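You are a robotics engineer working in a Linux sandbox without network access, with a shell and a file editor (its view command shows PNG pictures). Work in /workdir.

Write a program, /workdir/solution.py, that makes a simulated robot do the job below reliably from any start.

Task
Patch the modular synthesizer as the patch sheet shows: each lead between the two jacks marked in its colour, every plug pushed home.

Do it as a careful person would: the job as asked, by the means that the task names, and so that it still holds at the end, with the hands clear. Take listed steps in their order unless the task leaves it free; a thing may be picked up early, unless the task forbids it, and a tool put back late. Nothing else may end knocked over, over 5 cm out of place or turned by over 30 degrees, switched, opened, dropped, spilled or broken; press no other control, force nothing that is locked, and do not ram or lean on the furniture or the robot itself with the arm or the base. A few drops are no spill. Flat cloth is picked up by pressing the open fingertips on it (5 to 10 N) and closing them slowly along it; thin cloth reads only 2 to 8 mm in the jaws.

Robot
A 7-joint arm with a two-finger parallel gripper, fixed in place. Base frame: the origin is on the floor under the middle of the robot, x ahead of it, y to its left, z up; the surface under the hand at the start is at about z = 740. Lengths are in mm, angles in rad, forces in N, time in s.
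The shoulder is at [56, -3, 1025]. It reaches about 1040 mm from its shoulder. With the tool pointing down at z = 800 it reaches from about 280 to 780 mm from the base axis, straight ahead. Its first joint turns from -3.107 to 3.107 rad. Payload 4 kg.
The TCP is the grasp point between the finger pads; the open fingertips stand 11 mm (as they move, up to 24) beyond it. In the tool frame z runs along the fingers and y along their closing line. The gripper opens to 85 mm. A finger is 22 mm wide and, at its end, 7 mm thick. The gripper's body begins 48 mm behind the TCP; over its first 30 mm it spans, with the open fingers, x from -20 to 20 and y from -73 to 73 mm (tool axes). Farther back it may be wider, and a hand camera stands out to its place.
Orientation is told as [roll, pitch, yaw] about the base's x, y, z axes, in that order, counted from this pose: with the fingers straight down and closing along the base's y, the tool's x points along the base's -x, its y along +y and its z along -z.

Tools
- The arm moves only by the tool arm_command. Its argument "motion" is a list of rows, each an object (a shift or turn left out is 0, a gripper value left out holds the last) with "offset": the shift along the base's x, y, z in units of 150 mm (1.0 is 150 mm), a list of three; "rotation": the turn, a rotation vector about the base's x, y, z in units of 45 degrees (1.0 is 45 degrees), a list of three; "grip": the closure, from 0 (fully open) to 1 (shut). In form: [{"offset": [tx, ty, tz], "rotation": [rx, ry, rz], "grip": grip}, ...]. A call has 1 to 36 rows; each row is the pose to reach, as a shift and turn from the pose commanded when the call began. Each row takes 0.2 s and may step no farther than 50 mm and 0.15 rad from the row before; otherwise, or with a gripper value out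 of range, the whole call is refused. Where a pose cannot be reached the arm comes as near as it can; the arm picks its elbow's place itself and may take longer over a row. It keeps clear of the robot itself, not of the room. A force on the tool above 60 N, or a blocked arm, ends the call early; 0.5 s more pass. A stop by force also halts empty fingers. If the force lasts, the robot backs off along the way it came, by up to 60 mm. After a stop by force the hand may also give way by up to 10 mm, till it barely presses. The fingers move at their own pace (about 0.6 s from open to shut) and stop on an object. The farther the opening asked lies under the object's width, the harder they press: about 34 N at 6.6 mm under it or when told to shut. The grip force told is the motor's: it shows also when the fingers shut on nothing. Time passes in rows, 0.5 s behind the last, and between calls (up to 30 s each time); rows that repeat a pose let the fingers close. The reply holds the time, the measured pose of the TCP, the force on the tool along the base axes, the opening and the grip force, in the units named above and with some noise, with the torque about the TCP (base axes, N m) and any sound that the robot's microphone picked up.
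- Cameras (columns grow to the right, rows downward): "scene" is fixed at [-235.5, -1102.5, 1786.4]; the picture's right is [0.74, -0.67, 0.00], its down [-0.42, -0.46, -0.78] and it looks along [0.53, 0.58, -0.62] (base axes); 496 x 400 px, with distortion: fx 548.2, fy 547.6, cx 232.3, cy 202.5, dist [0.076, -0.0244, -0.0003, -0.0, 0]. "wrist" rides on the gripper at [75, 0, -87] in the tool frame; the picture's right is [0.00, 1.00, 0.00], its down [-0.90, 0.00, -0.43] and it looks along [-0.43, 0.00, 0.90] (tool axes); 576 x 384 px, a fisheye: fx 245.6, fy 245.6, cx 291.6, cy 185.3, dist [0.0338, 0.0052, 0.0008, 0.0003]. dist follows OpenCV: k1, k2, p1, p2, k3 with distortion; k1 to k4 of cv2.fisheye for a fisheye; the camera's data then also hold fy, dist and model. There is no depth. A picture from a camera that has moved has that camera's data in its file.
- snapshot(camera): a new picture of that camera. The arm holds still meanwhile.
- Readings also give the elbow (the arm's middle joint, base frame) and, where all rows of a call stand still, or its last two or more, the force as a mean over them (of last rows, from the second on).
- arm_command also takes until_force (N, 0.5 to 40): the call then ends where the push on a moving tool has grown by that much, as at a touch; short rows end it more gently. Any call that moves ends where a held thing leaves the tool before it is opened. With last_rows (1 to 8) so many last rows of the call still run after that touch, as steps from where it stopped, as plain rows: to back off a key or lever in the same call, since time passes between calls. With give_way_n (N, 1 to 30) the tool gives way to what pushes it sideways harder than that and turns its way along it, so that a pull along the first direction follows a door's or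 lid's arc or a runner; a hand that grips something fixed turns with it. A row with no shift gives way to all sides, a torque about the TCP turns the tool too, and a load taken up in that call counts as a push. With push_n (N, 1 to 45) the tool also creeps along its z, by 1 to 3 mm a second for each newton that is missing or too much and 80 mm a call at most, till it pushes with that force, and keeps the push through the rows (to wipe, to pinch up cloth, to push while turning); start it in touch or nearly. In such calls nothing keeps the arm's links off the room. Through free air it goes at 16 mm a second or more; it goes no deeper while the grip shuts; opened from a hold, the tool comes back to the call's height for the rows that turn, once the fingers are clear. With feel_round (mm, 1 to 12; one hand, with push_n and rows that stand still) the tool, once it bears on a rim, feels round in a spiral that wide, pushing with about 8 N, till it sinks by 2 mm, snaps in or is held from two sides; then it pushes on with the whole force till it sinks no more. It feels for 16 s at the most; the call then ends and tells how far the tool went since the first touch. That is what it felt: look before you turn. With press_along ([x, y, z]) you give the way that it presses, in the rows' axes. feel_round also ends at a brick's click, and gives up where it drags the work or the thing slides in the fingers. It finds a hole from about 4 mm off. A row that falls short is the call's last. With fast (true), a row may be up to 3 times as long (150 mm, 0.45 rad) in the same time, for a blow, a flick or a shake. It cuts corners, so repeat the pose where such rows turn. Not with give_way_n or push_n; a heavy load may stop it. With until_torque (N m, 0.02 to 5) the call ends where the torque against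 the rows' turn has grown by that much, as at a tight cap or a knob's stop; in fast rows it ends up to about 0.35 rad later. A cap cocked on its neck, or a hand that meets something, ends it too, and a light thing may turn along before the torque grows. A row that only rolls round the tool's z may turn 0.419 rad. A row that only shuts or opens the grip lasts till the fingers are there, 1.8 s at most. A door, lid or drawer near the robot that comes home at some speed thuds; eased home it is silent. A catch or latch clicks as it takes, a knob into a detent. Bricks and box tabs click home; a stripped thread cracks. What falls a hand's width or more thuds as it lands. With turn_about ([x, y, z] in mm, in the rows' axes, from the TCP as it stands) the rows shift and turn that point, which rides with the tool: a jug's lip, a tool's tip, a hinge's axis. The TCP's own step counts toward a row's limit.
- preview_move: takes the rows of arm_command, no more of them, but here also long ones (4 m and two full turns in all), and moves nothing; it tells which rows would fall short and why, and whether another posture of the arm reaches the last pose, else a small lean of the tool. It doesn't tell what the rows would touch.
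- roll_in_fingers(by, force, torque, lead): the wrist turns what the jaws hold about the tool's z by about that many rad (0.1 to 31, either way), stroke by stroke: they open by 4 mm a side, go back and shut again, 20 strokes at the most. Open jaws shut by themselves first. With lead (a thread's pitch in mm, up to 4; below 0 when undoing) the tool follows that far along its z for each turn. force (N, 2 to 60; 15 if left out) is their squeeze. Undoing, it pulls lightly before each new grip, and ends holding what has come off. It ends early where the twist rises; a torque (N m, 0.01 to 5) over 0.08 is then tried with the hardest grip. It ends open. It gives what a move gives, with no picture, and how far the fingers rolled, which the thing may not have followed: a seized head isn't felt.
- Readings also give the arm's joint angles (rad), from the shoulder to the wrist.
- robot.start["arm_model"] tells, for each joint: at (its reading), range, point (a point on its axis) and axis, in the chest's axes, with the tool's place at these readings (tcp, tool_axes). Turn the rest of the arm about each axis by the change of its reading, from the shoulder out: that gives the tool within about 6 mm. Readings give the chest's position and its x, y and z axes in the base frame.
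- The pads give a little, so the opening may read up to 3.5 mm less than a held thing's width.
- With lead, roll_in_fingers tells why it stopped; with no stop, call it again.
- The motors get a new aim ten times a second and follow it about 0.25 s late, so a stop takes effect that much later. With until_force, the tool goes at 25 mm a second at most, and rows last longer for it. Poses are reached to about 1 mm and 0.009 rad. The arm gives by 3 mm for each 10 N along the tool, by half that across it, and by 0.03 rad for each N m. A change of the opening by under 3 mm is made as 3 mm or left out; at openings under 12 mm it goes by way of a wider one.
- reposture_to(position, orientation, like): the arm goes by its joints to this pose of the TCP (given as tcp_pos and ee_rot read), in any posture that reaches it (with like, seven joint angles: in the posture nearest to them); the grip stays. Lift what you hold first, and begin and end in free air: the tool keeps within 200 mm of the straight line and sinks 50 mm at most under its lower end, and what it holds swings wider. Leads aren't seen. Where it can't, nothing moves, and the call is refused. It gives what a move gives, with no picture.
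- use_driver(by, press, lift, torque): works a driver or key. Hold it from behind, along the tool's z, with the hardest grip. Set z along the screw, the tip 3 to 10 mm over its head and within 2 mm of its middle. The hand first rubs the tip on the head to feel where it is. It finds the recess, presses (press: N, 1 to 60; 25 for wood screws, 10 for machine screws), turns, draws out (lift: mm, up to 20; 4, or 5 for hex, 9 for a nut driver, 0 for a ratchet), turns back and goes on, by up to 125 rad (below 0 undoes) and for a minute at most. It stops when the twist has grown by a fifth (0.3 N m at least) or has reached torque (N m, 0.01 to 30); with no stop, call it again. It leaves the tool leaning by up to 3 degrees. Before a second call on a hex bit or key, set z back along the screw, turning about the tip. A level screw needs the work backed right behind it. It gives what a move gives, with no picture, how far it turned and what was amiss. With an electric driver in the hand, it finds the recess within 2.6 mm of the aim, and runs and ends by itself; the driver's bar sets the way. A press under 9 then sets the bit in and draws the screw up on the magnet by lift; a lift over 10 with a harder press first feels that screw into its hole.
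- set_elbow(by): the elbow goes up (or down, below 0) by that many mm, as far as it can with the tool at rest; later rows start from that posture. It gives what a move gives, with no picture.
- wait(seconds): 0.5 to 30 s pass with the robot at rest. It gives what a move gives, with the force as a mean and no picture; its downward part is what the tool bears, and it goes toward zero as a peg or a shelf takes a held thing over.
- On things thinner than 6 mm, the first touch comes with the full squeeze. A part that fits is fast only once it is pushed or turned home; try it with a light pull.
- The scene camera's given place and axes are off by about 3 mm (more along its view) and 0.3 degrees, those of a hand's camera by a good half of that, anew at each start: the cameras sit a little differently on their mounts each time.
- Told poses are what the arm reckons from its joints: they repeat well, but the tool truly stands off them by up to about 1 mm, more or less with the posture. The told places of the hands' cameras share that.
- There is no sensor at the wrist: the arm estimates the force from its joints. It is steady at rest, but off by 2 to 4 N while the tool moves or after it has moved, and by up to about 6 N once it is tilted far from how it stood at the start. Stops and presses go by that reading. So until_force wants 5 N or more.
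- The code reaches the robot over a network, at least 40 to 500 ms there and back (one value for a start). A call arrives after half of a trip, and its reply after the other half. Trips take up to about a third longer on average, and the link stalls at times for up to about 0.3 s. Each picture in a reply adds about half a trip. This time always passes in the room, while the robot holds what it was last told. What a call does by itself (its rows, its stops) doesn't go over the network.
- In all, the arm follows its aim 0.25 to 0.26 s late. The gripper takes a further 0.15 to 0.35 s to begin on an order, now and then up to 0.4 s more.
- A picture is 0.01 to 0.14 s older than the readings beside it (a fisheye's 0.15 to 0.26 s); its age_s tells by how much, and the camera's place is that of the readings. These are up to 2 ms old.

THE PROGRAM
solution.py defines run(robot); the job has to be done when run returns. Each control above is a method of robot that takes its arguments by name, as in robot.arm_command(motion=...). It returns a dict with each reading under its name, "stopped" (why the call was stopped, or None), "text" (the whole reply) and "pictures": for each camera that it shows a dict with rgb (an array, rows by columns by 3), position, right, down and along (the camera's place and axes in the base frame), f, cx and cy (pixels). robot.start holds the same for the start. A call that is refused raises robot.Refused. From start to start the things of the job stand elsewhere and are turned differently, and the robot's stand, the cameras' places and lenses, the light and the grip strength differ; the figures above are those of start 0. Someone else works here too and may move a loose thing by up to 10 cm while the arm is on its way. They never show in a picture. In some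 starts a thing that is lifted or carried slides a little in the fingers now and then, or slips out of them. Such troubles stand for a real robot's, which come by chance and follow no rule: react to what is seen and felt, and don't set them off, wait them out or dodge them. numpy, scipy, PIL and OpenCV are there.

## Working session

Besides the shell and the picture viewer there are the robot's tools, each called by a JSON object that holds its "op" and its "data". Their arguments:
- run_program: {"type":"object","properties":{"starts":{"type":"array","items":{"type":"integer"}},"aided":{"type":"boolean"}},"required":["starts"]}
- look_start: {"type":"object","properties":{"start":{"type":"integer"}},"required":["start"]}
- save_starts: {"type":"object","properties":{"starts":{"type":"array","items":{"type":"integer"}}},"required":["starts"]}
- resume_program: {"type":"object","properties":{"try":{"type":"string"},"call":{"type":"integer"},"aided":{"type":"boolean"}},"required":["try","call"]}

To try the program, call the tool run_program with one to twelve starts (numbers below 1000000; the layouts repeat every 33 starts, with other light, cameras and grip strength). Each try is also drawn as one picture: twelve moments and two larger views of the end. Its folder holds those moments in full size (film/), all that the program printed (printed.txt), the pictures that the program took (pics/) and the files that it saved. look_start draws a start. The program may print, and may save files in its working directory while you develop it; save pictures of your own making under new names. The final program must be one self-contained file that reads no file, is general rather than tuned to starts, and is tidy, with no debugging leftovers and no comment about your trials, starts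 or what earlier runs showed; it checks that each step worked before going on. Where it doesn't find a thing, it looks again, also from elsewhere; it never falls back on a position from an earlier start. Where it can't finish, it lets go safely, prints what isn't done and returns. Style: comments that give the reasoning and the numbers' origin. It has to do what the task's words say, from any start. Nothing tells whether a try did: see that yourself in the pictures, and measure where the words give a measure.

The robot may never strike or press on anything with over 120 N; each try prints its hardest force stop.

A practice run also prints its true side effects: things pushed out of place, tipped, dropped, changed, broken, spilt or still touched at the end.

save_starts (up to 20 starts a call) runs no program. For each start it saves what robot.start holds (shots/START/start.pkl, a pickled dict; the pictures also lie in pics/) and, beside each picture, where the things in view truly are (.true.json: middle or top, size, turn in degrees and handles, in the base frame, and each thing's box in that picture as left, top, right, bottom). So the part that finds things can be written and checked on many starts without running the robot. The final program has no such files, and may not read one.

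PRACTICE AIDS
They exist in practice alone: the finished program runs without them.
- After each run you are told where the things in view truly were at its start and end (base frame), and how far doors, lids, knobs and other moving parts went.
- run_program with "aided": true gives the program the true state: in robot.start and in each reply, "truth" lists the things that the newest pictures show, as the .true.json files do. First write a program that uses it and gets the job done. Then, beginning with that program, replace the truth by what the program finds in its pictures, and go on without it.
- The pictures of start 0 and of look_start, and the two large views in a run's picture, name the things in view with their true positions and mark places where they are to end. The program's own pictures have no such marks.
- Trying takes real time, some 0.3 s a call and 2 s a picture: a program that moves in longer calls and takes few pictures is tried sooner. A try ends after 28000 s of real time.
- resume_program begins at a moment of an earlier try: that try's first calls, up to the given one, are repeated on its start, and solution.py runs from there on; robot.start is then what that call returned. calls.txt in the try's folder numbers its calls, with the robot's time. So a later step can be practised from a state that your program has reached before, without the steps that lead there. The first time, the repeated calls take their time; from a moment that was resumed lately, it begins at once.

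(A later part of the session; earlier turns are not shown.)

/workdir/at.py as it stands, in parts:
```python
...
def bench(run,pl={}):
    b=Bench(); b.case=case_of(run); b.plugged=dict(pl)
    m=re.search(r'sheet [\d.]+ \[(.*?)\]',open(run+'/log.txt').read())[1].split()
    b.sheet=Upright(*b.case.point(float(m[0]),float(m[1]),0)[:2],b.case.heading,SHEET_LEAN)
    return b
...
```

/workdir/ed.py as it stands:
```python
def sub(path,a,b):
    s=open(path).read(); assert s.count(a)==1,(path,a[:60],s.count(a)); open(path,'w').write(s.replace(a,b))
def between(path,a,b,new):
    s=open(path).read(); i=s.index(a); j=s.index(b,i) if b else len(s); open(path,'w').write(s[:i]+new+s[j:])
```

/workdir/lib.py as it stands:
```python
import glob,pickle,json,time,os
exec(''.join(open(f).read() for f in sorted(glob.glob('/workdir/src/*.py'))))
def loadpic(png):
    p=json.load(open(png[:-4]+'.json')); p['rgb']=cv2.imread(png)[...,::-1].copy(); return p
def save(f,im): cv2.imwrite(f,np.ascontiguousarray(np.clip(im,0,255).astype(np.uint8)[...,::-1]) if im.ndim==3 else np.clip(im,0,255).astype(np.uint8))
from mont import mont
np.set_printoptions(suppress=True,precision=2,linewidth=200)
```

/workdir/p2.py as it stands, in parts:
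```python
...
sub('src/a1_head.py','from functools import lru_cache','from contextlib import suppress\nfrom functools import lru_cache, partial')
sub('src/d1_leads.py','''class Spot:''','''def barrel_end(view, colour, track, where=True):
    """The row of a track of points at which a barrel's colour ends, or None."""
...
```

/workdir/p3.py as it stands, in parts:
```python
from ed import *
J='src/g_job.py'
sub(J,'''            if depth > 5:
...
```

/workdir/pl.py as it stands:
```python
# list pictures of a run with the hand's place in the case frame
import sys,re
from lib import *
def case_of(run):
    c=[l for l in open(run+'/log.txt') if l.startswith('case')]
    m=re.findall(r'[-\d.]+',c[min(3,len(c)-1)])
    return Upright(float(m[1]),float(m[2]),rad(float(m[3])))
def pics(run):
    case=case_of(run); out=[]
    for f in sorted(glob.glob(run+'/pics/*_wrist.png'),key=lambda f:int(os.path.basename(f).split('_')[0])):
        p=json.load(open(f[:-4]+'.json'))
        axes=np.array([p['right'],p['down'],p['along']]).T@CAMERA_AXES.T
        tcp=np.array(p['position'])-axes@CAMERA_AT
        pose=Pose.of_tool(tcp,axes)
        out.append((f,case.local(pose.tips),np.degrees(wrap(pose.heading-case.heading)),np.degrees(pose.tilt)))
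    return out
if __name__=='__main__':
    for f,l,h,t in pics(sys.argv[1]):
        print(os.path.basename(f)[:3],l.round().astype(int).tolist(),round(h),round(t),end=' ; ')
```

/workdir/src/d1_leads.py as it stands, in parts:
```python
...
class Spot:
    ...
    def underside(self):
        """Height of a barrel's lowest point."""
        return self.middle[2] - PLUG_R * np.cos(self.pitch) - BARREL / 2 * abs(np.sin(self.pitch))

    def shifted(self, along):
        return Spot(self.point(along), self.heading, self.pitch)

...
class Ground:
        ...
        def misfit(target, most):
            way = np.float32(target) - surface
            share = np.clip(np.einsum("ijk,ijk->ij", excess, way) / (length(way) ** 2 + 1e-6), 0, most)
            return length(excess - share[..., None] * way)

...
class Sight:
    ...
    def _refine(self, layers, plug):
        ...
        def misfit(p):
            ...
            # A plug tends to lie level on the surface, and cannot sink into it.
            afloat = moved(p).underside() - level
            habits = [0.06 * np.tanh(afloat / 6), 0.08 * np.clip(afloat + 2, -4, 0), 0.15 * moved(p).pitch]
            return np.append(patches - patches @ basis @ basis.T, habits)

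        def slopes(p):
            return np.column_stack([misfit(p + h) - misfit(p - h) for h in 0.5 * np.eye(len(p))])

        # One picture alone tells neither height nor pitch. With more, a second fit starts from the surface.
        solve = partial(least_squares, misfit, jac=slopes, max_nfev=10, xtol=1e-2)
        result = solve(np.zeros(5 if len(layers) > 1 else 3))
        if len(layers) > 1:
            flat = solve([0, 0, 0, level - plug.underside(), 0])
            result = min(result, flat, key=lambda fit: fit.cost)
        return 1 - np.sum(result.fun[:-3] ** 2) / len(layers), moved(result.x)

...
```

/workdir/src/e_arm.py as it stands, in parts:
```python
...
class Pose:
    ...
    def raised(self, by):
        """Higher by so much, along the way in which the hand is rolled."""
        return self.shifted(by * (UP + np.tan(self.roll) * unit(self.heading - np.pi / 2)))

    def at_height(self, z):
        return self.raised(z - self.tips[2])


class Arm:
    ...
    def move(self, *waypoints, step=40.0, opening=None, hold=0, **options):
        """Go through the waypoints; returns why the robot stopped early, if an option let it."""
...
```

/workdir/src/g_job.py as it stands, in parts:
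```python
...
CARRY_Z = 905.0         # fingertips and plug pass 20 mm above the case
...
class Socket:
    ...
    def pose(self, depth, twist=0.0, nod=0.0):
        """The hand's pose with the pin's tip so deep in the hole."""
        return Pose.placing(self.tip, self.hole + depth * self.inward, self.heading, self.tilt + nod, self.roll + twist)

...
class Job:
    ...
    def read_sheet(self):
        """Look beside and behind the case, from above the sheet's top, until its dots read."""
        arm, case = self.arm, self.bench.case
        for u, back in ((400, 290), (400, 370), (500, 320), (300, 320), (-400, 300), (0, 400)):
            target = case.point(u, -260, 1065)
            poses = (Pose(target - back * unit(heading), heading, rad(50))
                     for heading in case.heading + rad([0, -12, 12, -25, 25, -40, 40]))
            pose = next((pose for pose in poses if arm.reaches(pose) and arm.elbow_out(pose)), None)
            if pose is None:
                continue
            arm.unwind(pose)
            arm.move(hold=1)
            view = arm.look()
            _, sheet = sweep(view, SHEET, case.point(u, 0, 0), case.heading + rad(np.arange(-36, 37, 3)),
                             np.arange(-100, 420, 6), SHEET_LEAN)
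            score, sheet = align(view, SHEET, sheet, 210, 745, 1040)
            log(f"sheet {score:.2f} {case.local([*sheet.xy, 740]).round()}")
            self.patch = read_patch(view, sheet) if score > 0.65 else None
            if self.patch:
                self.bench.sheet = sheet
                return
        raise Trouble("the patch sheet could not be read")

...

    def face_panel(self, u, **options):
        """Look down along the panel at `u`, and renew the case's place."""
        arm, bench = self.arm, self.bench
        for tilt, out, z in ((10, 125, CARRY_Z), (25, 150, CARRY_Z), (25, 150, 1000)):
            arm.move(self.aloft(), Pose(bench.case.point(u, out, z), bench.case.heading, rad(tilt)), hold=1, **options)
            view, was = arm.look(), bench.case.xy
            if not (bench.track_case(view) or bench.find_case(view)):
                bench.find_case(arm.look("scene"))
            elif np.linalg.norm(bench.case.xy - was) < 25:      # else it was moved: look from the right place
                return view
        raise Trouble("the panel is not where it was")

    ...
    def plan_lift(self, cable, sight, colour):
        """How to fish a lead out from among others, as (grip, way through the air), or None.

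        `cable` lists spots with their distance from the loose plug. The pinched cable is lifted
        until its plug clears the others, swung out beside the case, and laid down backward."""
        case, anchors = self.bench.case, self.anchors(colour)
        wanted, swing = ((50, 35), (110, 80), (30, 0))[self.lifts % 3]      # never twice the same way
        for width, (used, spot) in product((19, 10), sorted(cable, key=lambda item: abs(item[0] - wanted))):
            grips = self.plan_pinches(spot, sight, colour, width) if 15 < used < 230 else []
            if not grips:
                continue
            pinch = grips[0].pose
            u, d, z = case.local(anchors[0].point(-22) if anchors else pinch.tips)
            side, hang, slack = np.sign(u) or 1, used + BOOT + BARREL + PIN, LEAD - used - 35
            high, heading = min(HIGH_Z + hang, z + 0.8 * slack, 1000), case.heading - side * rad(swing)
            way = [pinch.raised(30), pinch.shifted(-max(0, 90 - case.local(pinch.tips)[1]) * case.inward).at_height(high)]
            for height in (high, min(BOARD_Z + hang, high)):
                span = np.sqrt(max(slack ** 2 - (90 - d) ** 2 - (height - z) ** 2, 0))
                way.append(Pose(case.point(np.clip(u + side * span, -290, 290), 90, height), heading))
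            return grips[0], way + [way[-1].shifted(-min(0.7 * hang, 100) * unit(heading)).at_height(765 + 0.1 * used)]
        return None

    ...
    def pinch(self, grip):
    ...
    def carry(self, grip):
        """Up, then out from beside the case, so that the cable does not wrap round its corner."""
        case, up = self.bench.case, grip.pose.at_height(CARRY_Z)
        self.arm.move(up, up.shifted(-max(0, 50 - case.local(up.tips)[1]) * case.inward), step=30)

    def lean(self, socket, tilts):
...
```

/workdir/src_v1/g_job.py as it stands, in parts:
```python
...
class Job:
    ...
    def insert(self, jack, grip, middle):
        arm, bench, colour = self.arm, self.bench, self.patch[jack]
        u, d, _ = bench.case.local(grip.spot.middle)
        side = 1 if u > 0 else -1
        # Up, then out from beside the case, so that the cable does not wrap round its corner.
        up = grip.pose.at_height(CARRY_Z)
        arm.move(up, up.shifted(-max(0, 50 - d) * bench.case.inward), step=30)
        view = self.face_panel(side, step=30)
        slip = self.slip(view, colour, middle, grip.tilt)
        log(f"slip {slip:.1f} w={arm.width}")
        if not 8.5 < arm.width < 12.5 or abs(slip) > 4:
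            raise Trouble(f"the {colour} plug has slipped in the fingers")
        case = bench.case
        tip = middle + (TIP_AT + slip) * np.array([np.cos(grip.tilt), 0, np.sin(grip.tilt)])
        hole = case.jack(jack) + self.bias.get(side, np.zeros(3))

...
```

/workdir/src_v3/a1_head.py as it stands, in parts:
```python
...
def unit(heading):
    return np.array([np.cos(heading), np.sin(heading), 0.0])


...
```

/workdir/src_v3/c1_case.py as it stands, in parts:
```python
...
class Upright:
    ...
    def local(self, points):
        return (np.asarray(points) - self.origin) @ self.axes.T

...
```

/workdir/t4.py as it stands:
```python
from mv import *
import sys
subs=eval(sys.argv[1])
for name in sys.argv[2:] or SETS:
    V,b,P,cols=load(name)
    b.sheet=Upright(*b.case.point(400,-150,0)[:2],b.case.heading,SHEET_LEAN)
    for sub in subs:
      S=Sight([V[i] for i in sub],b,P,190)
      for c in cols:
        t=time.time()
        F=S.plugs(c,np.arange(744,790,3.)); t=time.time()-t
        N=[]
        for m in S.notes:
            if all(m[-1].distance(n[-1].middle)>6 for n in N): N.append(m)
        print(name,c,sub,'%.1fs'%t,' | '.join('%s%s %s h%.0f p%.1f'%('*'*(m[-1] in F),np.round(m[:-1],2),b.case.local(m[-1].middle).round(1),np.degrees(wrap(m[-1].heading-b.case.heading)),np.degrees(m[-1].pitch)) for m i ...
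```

```bash
cd /workdir && python3 - <<'E'
from ed import *
between('src/d1_leads.py','        # One picture alone tells neither','        return 1 - np.sum(result.fun','''        def fit(*height):
            """Gloss can draw a guess to the barrel's shaded side, so begin at the best of a few shifts and turns."""
            starts = ([*(aside * unit(plug.heading + np.pi / 2))[:2], turn, *height]
                      for aside in (0, -2.5, 2.5) for turn in (0, -1.3, 1.3))
            start = min(starts, key=lambda p: np.sum(misfit(p) ** 2))
            return least_squares(misfit, start, slopes, max_nfev=10, xtol=1e-2)

        # One picture alone tells neither height nor pitch. With more, a second fit starts from the surface.
        fits = [fit(0, 0), fit(level - plug.underside(), 0)] if len(layers) > 1 else [fit()]
        result = min(fits, key=lambda result: result.cost)
''')
sub('src/g_job.py','''            way = [pinch.raised(30), pinch.shifted(-max(0, 90 - case.local(pinch.tips)[1]) * case.inward).at_height(high)]
''','''            way = [pinch.raised(30), self.out_from_panel(pinch, 90).at_height(high)]
''')
sub('src/g_job.py','''    def face_panel(self, u, **options):''','''    def out_from_panel(self, pose, least):
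        case = self.bench.case
        return pose.shifted(-max(0, least - case.local(pose.tips)[1]) * case.inward)

    def face_panel(self, u, **options):''')
sub('src/g_job.py','''        case, up = self.bench.case, grip.pose.at_height(CARRY_Z)
        self.arm.move(up, up.shifted(-max(0, 50 - case.local(up.tips)[1]) * case.inward), step=30)
''','''        up = grip.pose.at_height(CARRY_Z)
        self.arm.move(up, self.out_from_panel(up, 50), step=30)
''')
sub('src/g_job.py','''        arm, case = self.arm, self.bench.case
        aloft = self.aloft()
        arm.move(aloft, aloft.shifted(-max(0, 70 - case.local(aloft.tips)[1]) * case.inward),
                 grip.pose.at_height(CARRY_Z), grip.pose.raised(30), step=25)
''','''        arm, aloft = self.arm, self.aloft()
        arm.move(aloft, self.out_from_panel(aloft, 70), grip.pose.at_height(CARRY_Z), grip.pose.raised(30), step=25)
''')
E
./mk.sh; python3 names.py; python3 t4.py '((1,2,6),)' 2>&1 | cut -c1-260; python3 t9.py 2>&1 | cut -c1-260 | tail -40
```

```text
unused LOG
unused run
long [7, 8]
near green (1, 2, 6) 2.0s *[ 0.99  0.73  0.07 10.07  2.64  0.01] [ 78.5  31.  744.9] h11 p-2.7 | [0.69 0.63 0.86 3.01 0.88 0.  ] [148.3 201.9 746.7] h-139 p-13.0 | [0.67 0.7  0.81 3.67 0.99 0.01] [178.9 181.8 756.8] h-145 p7.7
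board64 blue (1, 2, 6) 2.1s *[ 0.99  0.63  0.27  9.33  2.8  -0.17] [325.2 -58.9 752.8] h-3 p-2.5 | *[ 0.99  0.63  0.17  9.15  2.84 -0.16] [295.2 -59.8 752.7] h-3 p-2.0 | [0.81 0.52 0.84 2.08 0.78 0.  ] [290.1 129.5 752.6] h174 p-6.2
board64 purple (1, 2, 6) 2.0s *[ 0.99  0.69  0.15  9.88  2.82 -0.01] [383.1 -55.7 752.4] h-3 p-2.4 | *[ 0.99  0.73  0.14  9.78  2.66 -0.03] [353.2 -57.4 752.5] h-3 p-1.5 | [ 0.76  0.46  0.85  2.5   0.97 -0.  ] [372.9 139.8 750.2] h168 p0.5
board64 orange (1, 2, 6) 1.9s *[ 0.96  0.7  -0.01  7.01  2.2   0.48] [411.1 -54.4 751.9] h-3 p-3.1 | *[0.96 0.67 0.09 7.3  2.49 0.52] [441.1 -52.8 751.6] h-4 p-2.4 | [ 0.85  0.7   0.91  3.48  1.06 -0.6 ] [437.1  89.4 748.8] h176 p0.1
pitch purple (1, 2, 6) 1.6s *[ 0.98  0.69  0.08  9.97  2.77 -0.06] [265.7 125.8 759.5] h-78 p3.2 | [ 0.78  0.68  0.83  3.53  1.01 -0.53] [194.2 148.  751.5] h-68 p13.1 | [ 0.7   0.67  0.92  3.09  0.94 -0.51] [150.9 171.3 744.7] h-62 p-3.4
board45 orange (1, 2, 6) 2.1s *[0.93 0.56 0.09 5.61 2.37 0.46] [437.8 -47.7 754.6] h-6 p-0.9 | *[0.92 0.58 0.08 4.79 1.96 0.39] [407.7 -50.  755. ] h-6 p-1.3 | [0.77 0.59 0.76 3.34 1.23 0.07] [426.1 142.1 752.5] h169 p-1.9
thicket orange (1, 2, 6) 1.6s [0.65 0.68 0.43 3.79 1.1  0.02] [-14.3  51.3 764.5] h22 p11.5 | [ 0.5   0.72  0.96  3.25  1.09 -0.61] [ 70.1 133.4 785.7] h-132 p8.5 | [ 0.5   0.7   0.63  3.34  1.17 -0.28] [ 77.  138.7 786.1] h-132 p2.3
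bright orange (1, 2, 6) 2.3s *[0.9  0.53 0.12 3.14 1.42 0.51] [418.  -35.3 753.3] h5 p-3.6 | [ 0.9   0.54  0.92  3.05  1.22 -0.52] [387.7  64.  749.6] h-5 p-0.4 | [0.81 0.47 0.15 2.29 0.8  0.07] [388.8 -51.8 750.4] h4 p1.8
left35 red (1, 2, 6) 2.1s *[ 0.97  0.67 -0.    9.56  3.07  0.42] [-228.4  -25.9  752.5] h-3 p-2.0 | *[ 0.97  0.69 -0.02  8.73  2.72  0.57] [-258.4  -27.7  752.2] h-4 p-2.8 | [ 0.84  0.53  0.78  2.45  1.21 -0.41] [-234.9  102.4  749.4] h177 p-0.3
left35 yellow (1, 2, 6) 2.3s *[ 0.94  0.67 -0.02  7.22  2.03  0.58] [-316.5  -31.   752. ] h-4 p-2.2 | *[ 0.94  0.69 -0.02  7.19  1.88  0.61] [-286.4  -29.4  751.8] h-4 p-2.3 | [0.83 0.66 0.   2.97 0.86 0.  ] [-290.8   73.4  750. ] h-178 p-2.3
left35 pink (1, 2, 6) 1.9s *[0.93 0.71 0.11 9.33 2.23 0.05] [-344.1  -33.2  753. ] h-4 p-2.9 | *[0.92 0.72 0.09 9.02 2.24 0.04] [-374.   -34.8  752.9] h-5 p-4.1 | [ 0.85  0.6   0.84  3.82  1.06 -0.43] [-386.8  130.4  749.6] h175 p-0.2
arch35 green (1, 2, 6) 0.8s [ 0.65  0.81  0.29  2.92  0.88 -0.25] [124.1  83.6 791.5] h-19 p-14.5 | [ 0.58  0.88  0.63  3.28  0.56 -0.03] [ 96.5 100.5 788.1] h20 p-10.3
arch35 blue (1, 2, 6) 1.2s [0.68 0.78 0.8  3.66 0.94 0.01] [  6.4 183.1 749.9] h-173 p19.3 | *[ 0.63  0.4   0.55  2.54  1.9  -0.14] [ 22.7  98.9 776. ] h-33 p-9.6 | [ 0.62  0.75  0.24  2.64  0.73 -0.04] [ 28.6  90.8 782.6] h-35 p-10.2
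arch35 purple (1, 2, 6) 1.6s [ 0.63  0.73  0.74  0.97  0.25 -0.61] [-10.1 125.2 754.2] h88 p27.1 | [ 0.6   0.7   0.89  3.    1.19 -0.57] [ 61.3 102.9 780.6] h120 p3.8 | [ 0.49  0.73  0.26  3.14  0.79 -0.  ] [ 47.8 136.2 759.7] h-110 p13.5
pair [ 0.89  0.74  0.77  3.82  1.03 -0.54] [-314.  251.  749.] h164 p9 | [ 0.84  0.73  0.06  3.76  1.08 -0.03] [-345.  253.  752.] h177 p-4 | *[ 0.7   0.83  0.07 13.3   2.99  0.03] [-332.   57.  754.] h-4 p-1 | [ 0.62  0.86  0.85  3.25  0.75 -0.6 ] [-325.  116
edge [ 0.93  0.53  0.96  3.08  1.03 -0.46] [ 70. 201. 755.] h108 p6 | [ 0.93  0.59  0.86  3.12  1.18 -0.47] [ 75. 199. 755.] h109 p3 | [ 0.89  0.58  0.97  3.1   0.93 -0.54] [144. 158. 754.] h132 p-8 | *[0.84 0.59 0.05 8.28 2.31 0.39] [194. 100. 748.] h-34 p3
hook [ 0.8   0.17  0.06  1.18  1.57 -0.01] [386. 212. 787.] h-101 p16 | [ 0.63  0.18  0.09  1.63  1.44 -0.  ] [422. 219. 752.] h-94 p9 | [ 0.55  0.17  0.04  1.08  1.26 -0.  ] [381. 209. 791.] h-91 p-0 | [0.54 0.53 0.04 1.97 0.9  0.  ] [ 48.  91. 790.] h51 p6
hook2 [ 0.78  0.63  0.87  3.29  0.88 -0.54] [183. 163. 760.] h-71 p-6 | [ 0.77  0.58  0.84  3.48  1.02 -0.36] [148. 174. 755.] h106 p11 | [ 0.59  0.5   0.72  2.62  1.13 -0.37] [ 31. 104. 764.] h54 p0 | [ 0.57  0.55  0.02  2.27  0.88 -0.  ] [ 49.  96. 789.] h48
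hook3 [ 0.83  0.66  0.87  3.59  0.92 -0.56] [176. 157. 751.] h-77 p-11 | [ 0.77  0.65  0.87  3.56  0.91 -0.62] [184. 155. 753.] h-77 p-11 | [ 0.53  0.52  0.59  2.24  1.29 -0.08] [ 53. 126. 744.] h52 p1 | [0.53 0.79 0.75 2.92 0.43 0.35] [218. 147. 754.] h131 p1
thick [ 0.59  0.63  0.85  4.85  1.5  -0.1 ] [ 63. 123. 789.] h53 p15 | [ 0.55  0.78  0.54  2.63  0.7  -0.12] [ 54. 113. 789.] h53 p17 | [0.53 0.62 0.7  0.94 0.28 0.  ] [ 84. 164. 778.] h-153 p0 | [0.5  0.27 0.1  2.08 3.81 0.  ] [ 12.  53. 791.] h29 p1
back *[ 0.85  0.57  0.05  7.72  2.67 -0.02] [179. 127. 746.] h-155 p0 | [ 0.62  0.51  0.58  2.4   0.82 -0.3 ] [ 35. 119. 748.] h-128 p5 | [0.61 0.17 0.15 1.6  1.7  0.  ] [422. 218. 753.] h-95 p14 | [ 0.59  0.51  0.16  2.66  1.1  -0.02] [ 15. 103. 752.] h52 p-7
```

{"op": "run_program", "data": {"starts": [131,148,170,185]}}

```text
start 131: the program ran to its end; ended at 954 s after 477 calls; force stops 0; side effects: none; picture: runs/023_start131/film.png
truly, at the start (base frame, mm): red synthesizer lead middle [372.0, 17.0, 750.0]; red mini jack plug middle [495.0, 23.0, 753.0], turned -94.0 degrees; red mini jack plug middle [493.0, -7.0, 753.0], turned -94.0 degrees; orange synthesizer lead middle [381.0, -642.0, 750.0]; orange mini jack plug middle [504.0, -627.0, 753.0], turned -90.0 degrees; orange mini jack plug middle [504.0, -657.0, 753.0], turned -90.0 degrees; blue synthesizer lead middle [381.0, -526.0, 750.0]; blue mini jack plug middle [504.0, -511.0, 753.0], turned -90.0 degrees; blue mini jack plug middle [504.0, -541.0, 753.0], turned -90.0 degrees; purple synthesizer lead middle [381.0, -584.0, 750.0]; purple mini jack plug middle [504.0, -569.0, 753.0], turned -90.0 degrees; purple mini jack plug middle [504.0, -599.0, 753.0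], turned -90.0 degrees; yellow synthesizer lead middle [376.0, 75.0, 750.0]; yellow mini jack plug middle [500.0, 81.0, 753.0], turned -94.0 degrees; yellow mini jack plug middle [497.0, 51.0, 753.0], turned -94.0 degrees; green synthesizer lead middle [381.0, -468.0, 750.0]
truly, at the end (base frame, mm): red synthesizer lead middle [351.0, -70.0, 787.0]; red mini jack plug middle [451.0, -130.0, 810.0], turned -98.0 degrees; red mini jack plug middle [459.0, -66.0, 844.0], turned -97.0 degrees; orange synthesizer lead middle [330.0, -244.0, 798.0]; orange mini jack plug middle [433.0, -278.0, 844.0], turned -97.0 degrees; orange mini jack plug middle [438.0, -236.0, 844.0], turned -97.0 degrees; blue synthesizer lead middle [330.0, -203.0, 778.0]; blue mini jack plug middle [435.0, -257.0, 810.0], turned -97.0 degrees; blue mini jack plug middle [446.0, -172.0, 810.0], turned -97.0 degrees; purple synthesizer lead middle [332.0, -263.0, 787.0]; purple mini jack plug middle [427.0, -320.0, 844.0], turned -97.0 degrees; purple mini jack plug middle [441.0, -215.0, 810.0], turned -97.0 degrees; yellow synthesizer lead middle [342.0, -140.0, 806.0]; yellow mini jack plug middle [443.0, -193.0, 844.0], turned -98.0 degrees; yellow mini jack plug middle [454.0, -109.0, 844.0], turned -97.0 degrees; green synthesizer lead middle [313.0, -308.0, 778.0]
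All 14 plugs are home.

start 148: the program ran to its end; ended at 1091 s after 498 calls; force stops 0; side effects: none; picture: runs/023_start148/film.png
truly, at the start (base frame, mm): red synthesizer lead middle [264.0, 487.0, 750.0]; red mini jack plug middle [341.0, 584.0, 753.0], turned -45.0 degrees; red mini jack plug middle [362.0, 563.0, 753.0], turned -45.0 degrees; orange synthesizer lead middle [720.0, 32.0, 750.0]; orange mini jack plug middle [798.0, 128.0, 753.0], turned -46.0 degrees; orange mini jack plug middle [818.0, 106.0, 753.0], turned -46.0 degrees; blue synthesizer lead middle [639.0, 115.0, 750.0]; blue mini jack plug middle [717.0, 211.0, 753.0], turned -46.0 degrees; blue mini jack plug middle [738.0, 189.0, 753.0], turned -46.0 degrees; purple synthesizer lead middle [680.0, 73.0, 750.0]; purple mini jack plug middle [757.0, 169.0, 753.0], turned -46.0 degrees; purple mini jack plug middle [778.0, 148.0, 753.0], turned -46.0 degrees; yellow synthesizer lead middle [223.0, 528.0, 750.0]; yellow mini jack plug middle [300.0, 625.0, 753.0], turned -45.0 degrees; yellow mini jack plug middle [321.0, 604.0, 753.0], turned -45.0 degrees; green synthesizer lead middle [599.0, 157.0, 750.0]
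truly, at the end (base frame, mm): red synthesizer lead middle [332.0, 381.0, 792.0]; red mini jack plug middle [423.0, 443.0, 810.0], turned -44.0 degrees; red mini jack plug middle [377.0, 487.0, 844.0], turned -43.0 degrees; orange synthesizer lead middle [444.0, 280.0, 797.0]; orange mini jack plug middle [532.0, 341.0, 844.0], turned -43.0 degrees; orange mini jack plug middle [501.0, 370.0, 844.0], turned -42.0 degrees; blue synthesizer lead middle [411.0, 302.0, 778.0]; blue mini jack plug middle [517.0, 356.0, 810.0], turned -43.0 degrees; blue mini jack plug middle [455.0, 414.0, 810.0], turned -43.0 degrees; purple synthesizer lead middle [462.0, 268.0, 788.0]; purple mini jack plug middle [564.0, 312.0, 844.0], turned -43.0 degrees; purple mini jack plug middle [486.0, 385.0, 810.0], turned -43.0 degrees; yellow synthesizer lead middle [362.0, 353.0, 807.0]; yellow mini jack plug middle [470.0, 399.0, 844.0], turned -44.0 degrees; yellow mini jack plug middle [408.0, 458.0, 844.0], turned -43.0 degrees; green synthesizer lead middle [486.0, 227.0, 778.0]
All 14 plugs are home.

start 170: the program ran to its end; ended at 1161 s after 538 calls; force stops 0; side effects: none; picture: runs/023_start170/film.png
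truly, at the start (base frame, mm): red synthesizer lead middle [416.0, -194.0, 750.0]; red mini jack plug middle [513.0, -270.0, 753.0], turned -135.0 degrees; red mini jack plug middle [492.0, -291.0, 753.0], turned -135.0 degrees; orange synthesizer lead middle [-43.0, -653.0, 750.0]; orange mini jack plug middle [55.0, -729.0, 753.0], turned -135.0 degrees; orange mini jack plug middle [33.0, -750.0, 753.0], turned -135.0 degrees; blue synthesizer lead middle [39.0, -571.0, 750.0]; blue mini jack plug middle [137.0, -647.0, 753.0], turned -135.0 degrees; blue mini jack plug middle [115.0, -668.0, 753.0], turned -135.0 degrees; purple synthesizer lead middle [-2.0, -612.0, 750.0]; purple mini jack plug middle [96.0, -688.0, 753.0], turned -135.0 degrees; purple mini jack plug middle [74.0, -709.0, 753.0], turned -135.0 degrees; yellow synthesizer lead middle [457.0, -153.0, 750.0]; yellow mini jack plug middle [554.0, -229.0, 753.0], turned -135.0 degrees; yellow mini jack plug middle [533.0, -250.0, 753.0], turned -135.0 degrees; green synthesizer lead middle [80.0, -530.0, 750.0]
truly, at the end (base frame, mm): red synthesizer lead middle [337.0, -269.0, 789.0]; red mini jack plug middle [390.0, -373.0, 810.0], turned -133.0 degrees; red mini jack plug middle [433.0, -325.0, 844.0], turned -132.0 degrees; orange synthesizer lead middle [227.0, -394.0, 797.0]; orange mini jack plug middle [289.0, -483.0, 844.0], turned -133.0 degrees; orange mini jack plug middle [318.0, -452.0, 844.0], turned -132.0 degrees; blue synthesizer lead middle [249.0, -362.0, 778.0]; blue mini jack plug middle [304.0, -467.0, 810.0], turned -133.0 degrees; blue mini jack plug middle [361.0, -404.0, 810.0], turned -132.0 degrees; purple synthesizer lead middle [215.0, -413.0, 788.0];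 purple mini jack plug middle [261.0, -514.0, 844.0], turned -133.0 degrees; purple mini jack plug middle [332.0, -436.0, 810.0], turned -132.0 degrees; yellow synthesizer lead middle [291.0, -317.0, 818.0]; yellow mini jack plug middle [347.0, -420.0, 844.0], turned -132.0 degrees; yellow mini jack plug middle [404.0, -357.0, 844.0], turned -132.0 degrees; green synthesizer lead middle [174.0, -439.0, 778.0]
pink lead, jack 5 from the left: the pink lead is caught
All 14 plugs are home.

start 185: the program ran to its end; ended at 1122 s after 556 calls; force stops 0; side effects: none; picture: runs/023_start185/film.png
truly, at the start (base frame, mm): red synthesizer lead middle [431.0, 57.0, 750.0]; red mini jack plug middle [554.0, 72.0, 753.0], turned -90.0 degrees; orange synthesizer lead middle [431.0, -592.0, 750.0]; orange mini jack plug middle [554.0, -577.0, 753.0], turned -90.0 degrees; orange mini jack plug middle [554.0, -607.0, 753.0], turned -90.0 degrees; blue synthesizer lead middle [431.0, -476.0, 750.0]; blue mini jack plug middle [554.0, -461.0, 753.0], turned -90.0 degrees; blue mini jack plug middle [554.0, -491.0, 753.0], turned -90.0 degrees; purple synthesizer lead middle [431.0, -534.0, 750.0]; purple mini jack plug middle [554.0, -519.0, 753.0], turned -90.0 degrees; purple mini jack plug middle [554.0, -549.0, 753.0], turned -90.0 degrees; yellow synthesizer lead middle [431.0, 115.0, 750.0]; yellow mini jack plug middle [554.0, 130.0, 753.0], turned -90.0 degrees; yellow mini jack plug middle [554.0, 100.0, 753.0], turned -90.0 degrees; green synthesizer lead middle [431.0, -418.0, 750.0]; green mini jack plug middle [554.0, -403.0, 753.0], turned -90.0 degrees
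truly, at the end (base frame, mm): red synthesizer lead middle [379.0, -40.0, 786.0]; red mini jack plug middle [484.0, -84.0, 810.0], turned -93.0 degrees; red mini jack plug middle [487.0, -20.0, 844.0], turned -92.0 degrees; orange synthesizer lead middle [373.0, -206.0, 797.0]; orange mini jack plug middle [478.0, -233.0, 844.0], turned -93.0 degrees; orange mini jack plug middle [480.0, -191.0, 844.0], turned -92.0 degrees; blue synthesizer lead middle [369.0, -167.0, 778.0]; blue mini jack plug middle [479.0, -212.0, 810.0], turned -93.0 degrees; blue mini jack plug middle [482.0, -127.0, 810.0], turned -92.0 degrees; purple synthesizer lead middle [376.0, -228.0, 788.0]; purple mini jack plug middle [476.0, -276.0, 844.0], turned -93.0 degrees; purple mini jack plug middle [481.0, -170.0, 810.0], turned -92.0 degrees; yellow synthesizer lead middle [379.0, -100.0, 802.0]; yellow mini jack plug middle [481.0, -148.0, 844.0], turned -93.0 degrees; yellow mini jack plug middle [485.0, -63.0, 844.0], turned -92.0 degrees; green synthesizer lead middle [361.0, -275.0, 778.0]
pink lead, jack 5 from the left: the pink plug did not find its jack
All 14 plugs are home.
```

```bash
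cd /workdir && cp -r src src_v4 && cat ev.sh && for s in 131 148 170 185; do echo == $s; grep -E "mount|TROUBLE|fish|drag|stuck" runs/023_start$s/log.txt | cut -c1-200; grep -E "^gap" runs/023_start$s/log.txt | tail -14 | awk '{printf "%s:%s ", $2,$3}'; echo; grep -E "^slip" runs/023_start$s/log.txt | awk '{printf "%s ", $2}'; echo; grep -E "^felt" runs/023_start$s/log.txt | cut -c1-70; done
```

```text
#!/bin/bash
# compact event list
grep -v '^   t' $1/log.txt | grep -v '^case' | grep -v '^notes' | awk '/^====/{printf "\n%s ",$0; next} {printf "| %s ",$0}' | sed 's/  */ /g; s/\[ /[/g; s/heard: //g; s/hover moved/hm/g; s/seat ahead \[[^]]*\] F \[[^]]*\] depth/S/g; s/ tilt 10 / /g; s/| room 3.0 lean \[10. 0.\] //g; s/\. / /g; s/\.\]/]/g; s/==== jack/==/g; s/found [a-z]* /f /g; s/ p0 / /g'; echo
== 131
mount [-0.8  0.   0.2] of 14
drag to [262.  67. 754.]
drag to [209. 140. 754.]
drag to [413. -11. 754.]
drag to [-207.   78.  754.]
drag to [-155.  184.  754.]
drag to [-355.  188.  754.]
drag to [-299.  166.  754.]
-7:0.5 -6:0.5 -5:0.75 -4:0.75 -3:0.0 -2:0.25 -1:0.25 0:0.0 1:-1.25 2:0.75 3:0.5 4:1.0 5:0.5 6:0.75 
0.5 0.8 0.2 0.5 0.2 1.8 0.0 0.8 1.0 -0.2 1.2 -0.2 0.5 -0.2 
felt 6 depth 8.9 off [ 0.8 -8.9 -1.5] 
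felt 4 depth 8.6 off [ 0.1 -8.6 -2.3] 
felt 2 depth 9.3 off [ 0.2 -9.3 -0.7] 
felt -2 depth 8.7 off [-0.2 -8.7 -2. ] 
felt 5 depth 8.2 off [ 0.1 -8.2 -0.6] 
felt 0 depth 9.1 off [ 0.4 -9.1 -1.3] 
felt 3 depth 9.6 off [ 0.5 -9.6 -1.7] 
felt 1 depth 9.3 off [ 0.2 -9.3 -1.9] 
felt -7 depth 8.9 off [-0.3 -8.9 -0.5] 
felt -4 depth 9.0 off [ 0.9 -9.  -1. ] 
felt -6 depth 8.9 off [ 0.5 -8.9 -0.8] 
felt -3 depth 8.2 off [ 0.1 -8.2 -0.9] 
felt -5 depth 9.4 off [ 0.1 -9.4 -1.5] 
felt -1 depth 9.3 off [ 0.8 -9.3 -1.3] 
== 148
mount [2.8 0.  4.3] of 14
drag to [224.  68. 754.]
drag to [159. 189. 754.]
drag to [341.  75. 754.]
drag to [336. 117. 754.]
drag to [334. 158. 754.]
drag to [-224.   57.  754.]
fish [-161.  164.  769.] [-161.  164. 1000.] [-288.   90. 1000.] [-290.   90.  943.] [-233.  172.  780.]
drag to [-142.  220.  754.]
drag to [-190.  166.  754.]
-7:1.0 -6:0.75 -5:1.5 -4:0.75 -3:0.25 -2:0.5 -1:0.75 0:0.0 1:1.25 2:0.75 3:0.25 4:-0.25 5:0.75 6:0.75 
-0.9 0.0 -0.2 0.1 -0.4 0.1 -0.4 0.2 -0.7 -1.2 -0.2 -0.9 -0.4 -1.2 
felt 6 depth 7.8 off [ 1.5 -7.8 -1.1] 
felt 4 depth 8.1 off [ 1.2 -8.1 -0.9] 
felt 2 depth 8.8 off [ 1.8 -8.8 -0.8] 
felt -2 depth 8.8 off [ 1.5 -8.8 -0.4] 
felt 5 depth 8.4 off [ 1.7 -8.4 -0.9] 
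felt 0 depth 8.5 off [ 1.5 -8.5 -0.7] 
felt 3 depth 9.0 off [ 1.3 -9.  -1.2] 
felt 1 depth 7.5 off [ 1.5 -7.5 -0.7] 
felt -7 depth 8.1 off [ 1.7 -8.1 -0.5] 
felt -4 depth 7.9 off [ 1.4 -7.9 -0.3] 
felt -6 depth 8.1 off [ 1.8 -8.1 -0.4] 
felt -3 depth 8.1 off [ 1.8 -8.1 -0.8] 
felt -5 depth 8.3 off [ 1.8 -8.3 -0.9] 
felt -1 depth 9.1 off [ 2.  -9.1 -1.3] 
== 170
mount [ 0.5  0.  -4.5] of 13
drag to [339. 137. 754.]
drag to [-219.   82.  754.]
drag to [-169.  171.  754.]
fish [-117.  205.  765.] [-117.  205.  966.] [-232.   90.  966.] [-237.   90.  963.] [-180.  172.  782.]
fish [-162.  220.  760.] [-162.  220.  938.] [-207.   90.  938.] [-207.   90.  938.] [-109.  107.  785.]
TROUBLE the pink lead is caught
fish [-167.  205.  774.] [-167.  205.  984.] [-290.   90.  984.] [-290.   90.  888.] [-290.  188.  774.]
drag to [-187.  201.  754.]
drag to [-239.  174.  754.]
drag to [-201.  167.  754.]
drag to [-93. 206. 754.]
drag to [-12. 228. 754.]
-7:1.5 -6:1.5 -5:1.5 -4:1.25 -3:1.0 -2:0.25 -1:1.0 0:0.75 1:1.75 2:1.25 3:1.0 4:0.25 5:1.5 6:1.25 
0.0 0.1 0.5 -0.7 0.8 -1.2 1.2 0.5 0.2 1.2 0.8 0.5 3.0 1.0 
felt 6 depth 9.8 off [-0.8 -9.8 -0.7] 
felt 4 depth 10.0 off [ -1.2 -10.   -0.9] 
felt 2 depth 9.7 off [-0.7 -9.7 -0.7] 
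felt -2 depth 9.6 off [-0.  -9.6 -0.9] 
felt 5 depth 9.4 off [-0.9 -9.4 -0.7] 
felt 0 depth 9.5 off [-0.8 -9.5 -1.1] 
felt 3 depth 10.0 off [ -0.6 -10.   -0.5] 
felt 1 depth 9.6 off [-0.7 -9.6 -0.5] 
felt -7 depth 9.5 off [-0.5 -9.5 -0.6] 
felt -4 depth 9.7 off [ 0.1 -9.7 -1. ] 
felt -6 depth 10.0 off [ -0.6 -10.   -0.5] 
felt -3 depth 9.9 off [-0.9 -9.9 -1. ] 
felt -5 depth 8.7 off [-0.4 -8.7 -0. ] 
felt -1 depth 9.9 off [-0.4 -9.9 -1. ] 
== 185
mount [-0.2  0.  -1.8] of 14
drag to [234.  94. 754.]
drag to [179. 160. 754.]
drag to [349.  15. 754.]
drag to [348.  89. 754.]
drag to [357. 139. 754.]
drag to [375. 180. 754.]
drag to [-207.  113.  754.]
drag to [-70. 125. 754.]
drag to [-104.  147.  754.]
drag to [-152.  143.  754.]
TROUBLE the pink plug did not find its jack
-7:1.5 -6:0.0 -5:1.25 -4:0.75 -3:0.75 -2:0.25 -1:1.0 0:0.25 1:0.5 2:0.75 3:0.5 4:0.75 5:0.75 6:0.75 
0.0 0.0 0.5 0.1 0.1 -0.7 0.5 -0.7 0.1 -0.9 0.5 -0.2 0.3 0.5 0.2 0.8 
felt 6 depth 9.0 off [-0.4 -9.  -1. ] 
felt 4 depth 6.4 off [ 0.  -6.4 -4.3] 
felt 2 depth 8.7 off [-0.1 -8.7 -0.9] 
felt -2 depth 10.0 off [  0.4 -10.   -0.6] 
felt 5 depth 9.3 off [-0.1 -9.3 -1.2] 
felt 0 depth 9.7 off [-0.3 -9.7 -0.6] 
felt 3 depth 8.7 off [-0.1 -8.7 -0.6] 
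felt 1 depth 9.6 off [-0.  -9.6 -1.3] 
felt -7 depth 7.7 off [ 0.1 -7.7  0.2] 
felt -4 depth 9.4 off [ 0.1 -9.4 -0.6] 
felt -6 depth 9.1 off [-0.3 -9.1 -0.9] 
felt -3 depth 3.1 off [ 0.  -3.1 -5.1] 
felt -3 depth 3.6 off [ 0.1 -3.6 -4.9] 
felt -3 depth 9.5 off [-0.3 -9.5 -0.8] 
felt -5 depth 8.7 off [ 0.1 -8.7 -0.8] 
felt -1 depth 9.1 off [-0.  -9.1 -1.6] 
```

View /workdir/runs/023_start170/film.png

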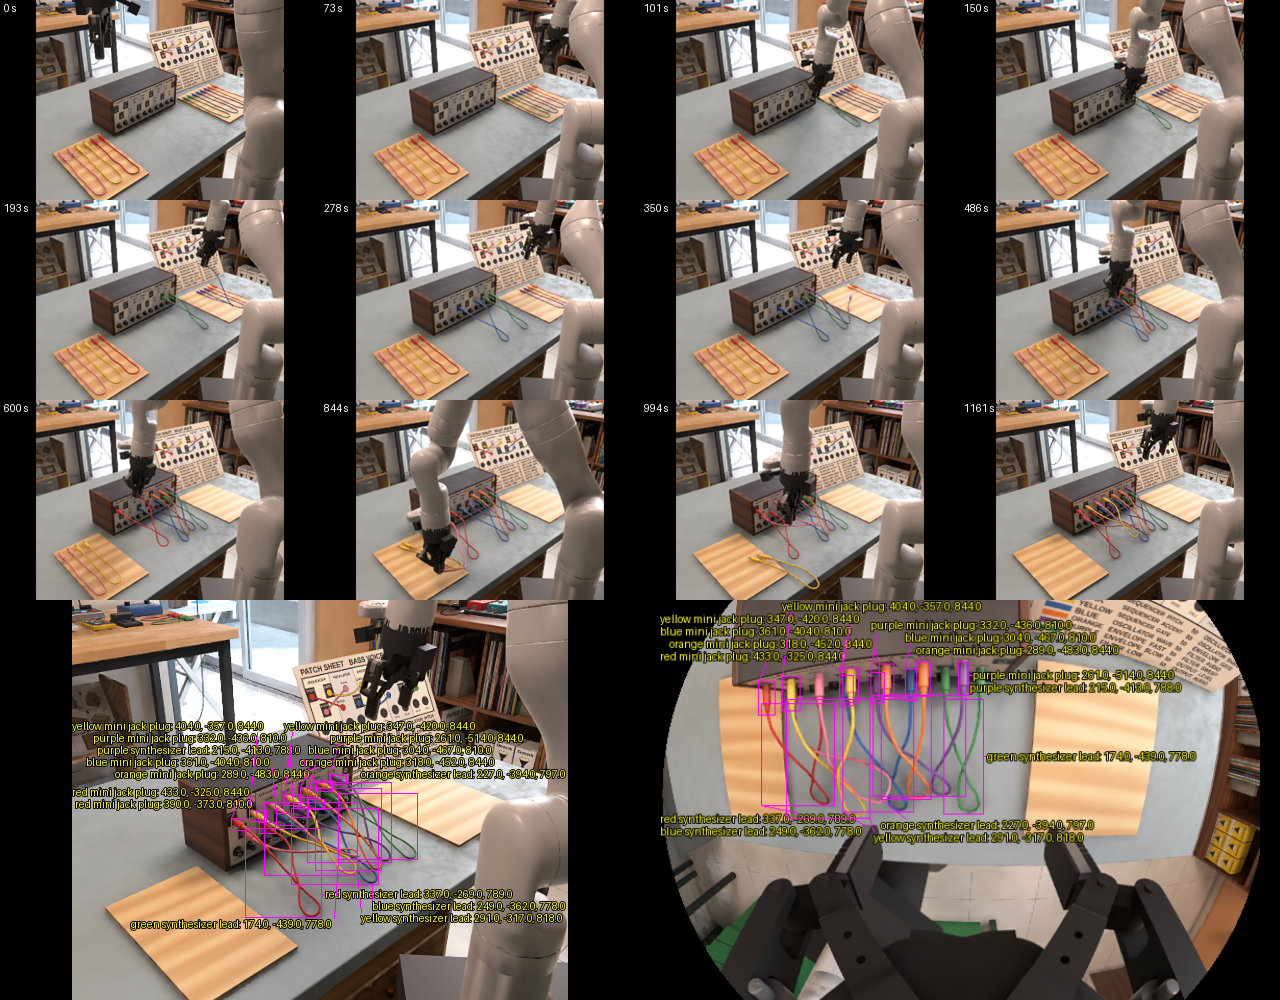

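```bash
cd /workdir && ./ev.sh runs/023_start170 | grep -E "== -6|== -3|== -5|== -1" | cut -c1-1800; echo; ./ev.sh runs/023_start185 | grep -E "== 4 |== -3" | cut -c1-1800; awk '/==== jack -3/,/==== jack -5/' runs/023_start185/log.txt | grep -B3 -A1 "^felt" | cut -c1-420; cat at.py
```

```text
== -6 pink | f [-330 -13 754] h-3 [-360 -14 754] h-3 | hm 0.6 m0.99 | picked w=10.4 touch 749.7 r -0.2 m [2.5 -0.4 21.6] | slip 0.8 w=10.4 | room 2.1 lean [10 25] | felt -6 depth 10.0 off [-0.6 -10 -0.5] | S 14.7 snap | S 14.7 
== -3 pink | f [-319 27 754] h47 | drag to [-169 171 754] | pinched 2.4 at [-240 115 754] touch 748.6 | f [-266 101 754] h58 | fish [-117 205 765] [-117 205 966] [-232 90 966] [-237 90 963] [-180 172 782] | pinched 2.4 at [-117 205 743] touch 740.7 | f [-273 64 754] h26 | fish [-162 220 760] [-162 220 938] [-207 90 938] [-207 90 938] [-109 107 785] | pinched 3.2 at [-162 220 738] touch 740.6 | TROUBLE the pink lead is caught | f [-243 125 754] h40 | fish [-167 205 774] [-167 205 984] [-290 90 984] [-290 90 888] [-290 188 774] | pinched 2.4 at [-167 205 752] touch 740.5 | f [-283 130 754] h29 | hm 1.0 m0.99 | picked w=10.4 touch 749.4 r -0.5 m [3.2 0 21.8] | slip 0.5 w=10.4 | felt -3 depth 9.9 off [-0.9 -9.9 -1 ] | S 15.1 snap | S 15.1 
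== -5 yellow | f [-271 -7 754] h16 [-288 -1 754] h21 | drag to [-187 201 754] | pinched 2.8 at [-222 118 747] touch 748.6 | f [-263 74 754] h19 | drag to [-239 174 754] | pinched 3.2 at [-244 130 748] touch 748.6 | f [-240 86 754] h24 [-252 116 754] h11 | drag to [-201 167 754] | pinched 3.2 at [-221 127 748] touch 748.5 | f [-221 125 754] h26 [-251 117 754] h19 | drag to [-93 206 754] | pinched 2.4 at [-183 207 745] touch 740.5 | f [-172 161 747] h58 p6 [-194 168 748] h49 p-9 | hm 2.0 m0.98 | picked w=10.4 touch 744.4 r 0.0 m [2 0.5 22.3] | slip 3.0 w=10.4 | felt -5 depth 8.7 off [-0.4 -8.7 -0 ] | S 14.5 snap | S 14.5 
== -1 yellow | f [-195 172 747] h60 p-6 | drag to [-12 228 754] | pinched 2.4 at [-97 198 749] touch 740.5 | f [-93 226 746] h109 | hm 3.1 m0.99 | picked w=10.4 touch 741.7 r -0.3 m [3.8 0 21.6] | slip 1.0 w=10.4 | felt -1 depth 9.9 off [-0.4 -9.9 -1 ] | S 15.3 snap | S 15.3 

== 4 green | f [236 19 754] h-22 | drag to [179 160 754] | pinched 1.9 at [196 118 745] touch 740.8 | f [218 58 754] h-28 | hm 3.0 m0.99 | picked w=10.6 touch 749.5 r -0.5 m [3.4 -0.3 21.5] | slip 0.0 w=10.6 | felt 4 depth 6.4 off [0 -6.4 -4.3] | S 6.8 | S 7.3 | S 9.5 | S 13.8 snap | S 13.9 
== -3 pink | f [-319 13 754] h47 | drag to [-152 143 754] | pinched 1.9 at [-239 84 756] touch 748.7 | f [-236 76 754] h47 | hm 3.1 m0.99 | picked w=10.3 touch 749.4 r -0.5 m [4.1 0 21.8] | slip -0.2 w=10.6 | felt -3 depth 3.1 off [0 -3.1 -5.1] | slip 0.3 w=10.3 | felt -3 depth 3.6 off [0.1 -3.6 -4.9] | TROUBLE the pink plug did not find its jack | gap -3 None 0.24 | gap -3 None 0.24 | gap -3 None 0.23 | f [-237 73 754] h43 | hm 3.5 m0.99 | picked w=10.3 touch 749.6 r -0.3 m [3.3 -0.6 21.5] | slip 0.5 w=10.3 | felt -3 depth 9.5 off [-0.3 -9.5 -0.8] | S 14.9 snap | S 15.0 
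   t=924.3 p=[452.5, -104.4, 914.6] f=[-2.3, 1.1, -0.1] w=10.3 j=[-2.6, -0.6, -1.9, 2.0, -0.8, 1.0, 1.1]  
   t=927.5 p=[457.0, -104.2, 864.8] f=[-2.6, 0.2, -0.9] w=10.3 j=[-2.7, -0.6, -2.0, 2.0, -0.9, 0.9, 1.2]  
   t=935.6 p=[465.1, -105.2, 861.1] f=[-5.5, -1.3, 1.0] w=10.3 j=[-2.7, -0.7, -2.0, 2.0, -0.9, 0.9, 1.2] stopped in row 1: it sank and bears again, or is held from two sides; the commanded pose is now the measured one mean force: [-9.73, 0.64, 1.34] the tool went since the first touch: [3.1, -0.4, -3.2] stopped in row 1: it sank and bears again, or is held from two sides; the commanded pose is now the measured one
felt -3 depth 3.1 off [ 0.  -3.1 -5.1] 
   t=937.8 p=[452.0, -104.3, 929.6] f=[-2.5, -0.9, -2.5] w=10.3 j=[-2.6, -0.5, -1.8, 2.0, -0.8, 1.0, 1.0]  
--
   t=941.9 p=[451.1, -104.1, 914.2] f=[-3.4, 0.7, 0.3] w=10.3 j=[-2.6, -0.6, -1.9, 2.0, -0.8, 1.0, 1.1]  
   t=945.1 p=[455.9, -103.9, 864.3] f=[-2.9, -1.5, -0.4] w=10.3 j=[-2.7, -0.6, -2.0, 2.1, -0.9, 0.9, 1.2]  
   t=954.2 p=[464.9, -104.7, 861.0] f=[-5.5, 0.5, 1.7] w=10.3 j=[-2.7, -0.7, -2.0, 2.0, -0.9, 0.9, 1.2] stopped in row 1: it sank and bears again, or is held from two sides; the commanded pose is now the measured one mean force: [-10.14, 0.09, 0.92] the tool went since the first touch: [2.9, -0.2, -3.5] stopped in row 1: it sank and bears again, or is held from two sides; the commanded pose is now the measured one
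felt -3 depth 3.6 off [ 0.1 -3.6 -4.9] 
   t=956.4 p=[452.2, -104.3, 929.2] f=[-2.4, 0.2, -1.9] w=10.3 j=[-2.6, -0.6, -1.8, 2.0, -0.8, 1.0, 1.0]  
--
   t=1008.2 p=[451.9, -104.1, 913.9] f=[-1.6, -1.4, -0.7] w=10.3 j=[-0.6, 0.3, -0.4, 2.0, 0.2, 0.7, 0.1]  
   t=1011.2 p=[456.8, -104.2, 864.6] f=[-2.2, 1.4, 0.2] w=10.3 j=[-0.6, 0.4, -0.4, 2.1, 0.2, 0.5, 0.0]  
   t=1018.8 p=[471.3, -104.9, 865.3] f=[-4.3, 0.0, 0.3] w=10.3 j=[-0.5, 0.5, -0.4, 2.0, 0.2, 0.6, 0.0] stopped in row 1: it sank and bears again, or is held from two sides; the commanded pose is now the measured one mean force: [-10.05, 0.39, 1.28] the tool went since the first touch: [4.9, -0.5, 0.5] stopped in row 1: it sank and bears again, or is held from two sides; the commanded pose is now the measured one
felt -3 depth 9.5 off [-0.3 -9.5 -0.8] 
   t=1023.4 p=[476.4, -105.1, 865.1] f=[-7.3, 1.3, 0.2] w=10.3 j=[-0.5, 0.5, -0.3, 2.0, 0.2, 0.6, 0.0]  heard: snap
from lib import *
import re
from pl import case_of
def snaps(run):
    ts=[(float(l.split()[1]),int(l.split()[0])) for l in open(run+'/calls.txt') if 'snapshot' in l]
    fs=sorted(glob.glob(run+'/pics/*.png'),key=lambda f:int(os.path.basename(f).split('_')[0]))
    fs=[f for f in fs if not os.path.basename(f).startswith('000')]
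    assert len(fs)==len(ts),(len(fs),len(ts))
    return [(t,c,f) for (t,c),f in zip(ts,fs)]
def before(run,t,n=1): return [f for tt,c,f in snaps(run) if tt<=t+0.05][-n:]
def bench(run,pl={}):
    b=Bench(); b.case=case_of(run); b.plugged=dict(pl)
    m=re.search(r'sheet [\d.]+ \[(.*?)\]',open(run+'/log.txt').read())[1].split()
    b.sheet=Upright(*b.case.point(float(m[0]),float(m[1]),0)[:2],b.case.heading,SHEET_LEAN)
    return b
def views(run,fs,w=85):
    m=re.search(r'too high \[(.*?)\]',open(run+'/log.txt').read(),re.S)
    a=np.median([float(x) for x in m[1].split()]) if m else 0
    mount=[0,0,a]
    m=re.search(r'mount \[(.*?)\]',open(run+'/log.txt').read())
    if m: mount=[float(x) for x in m[1].split()]
    return [View(loadpic(f),w,mount) for f in fs]
```

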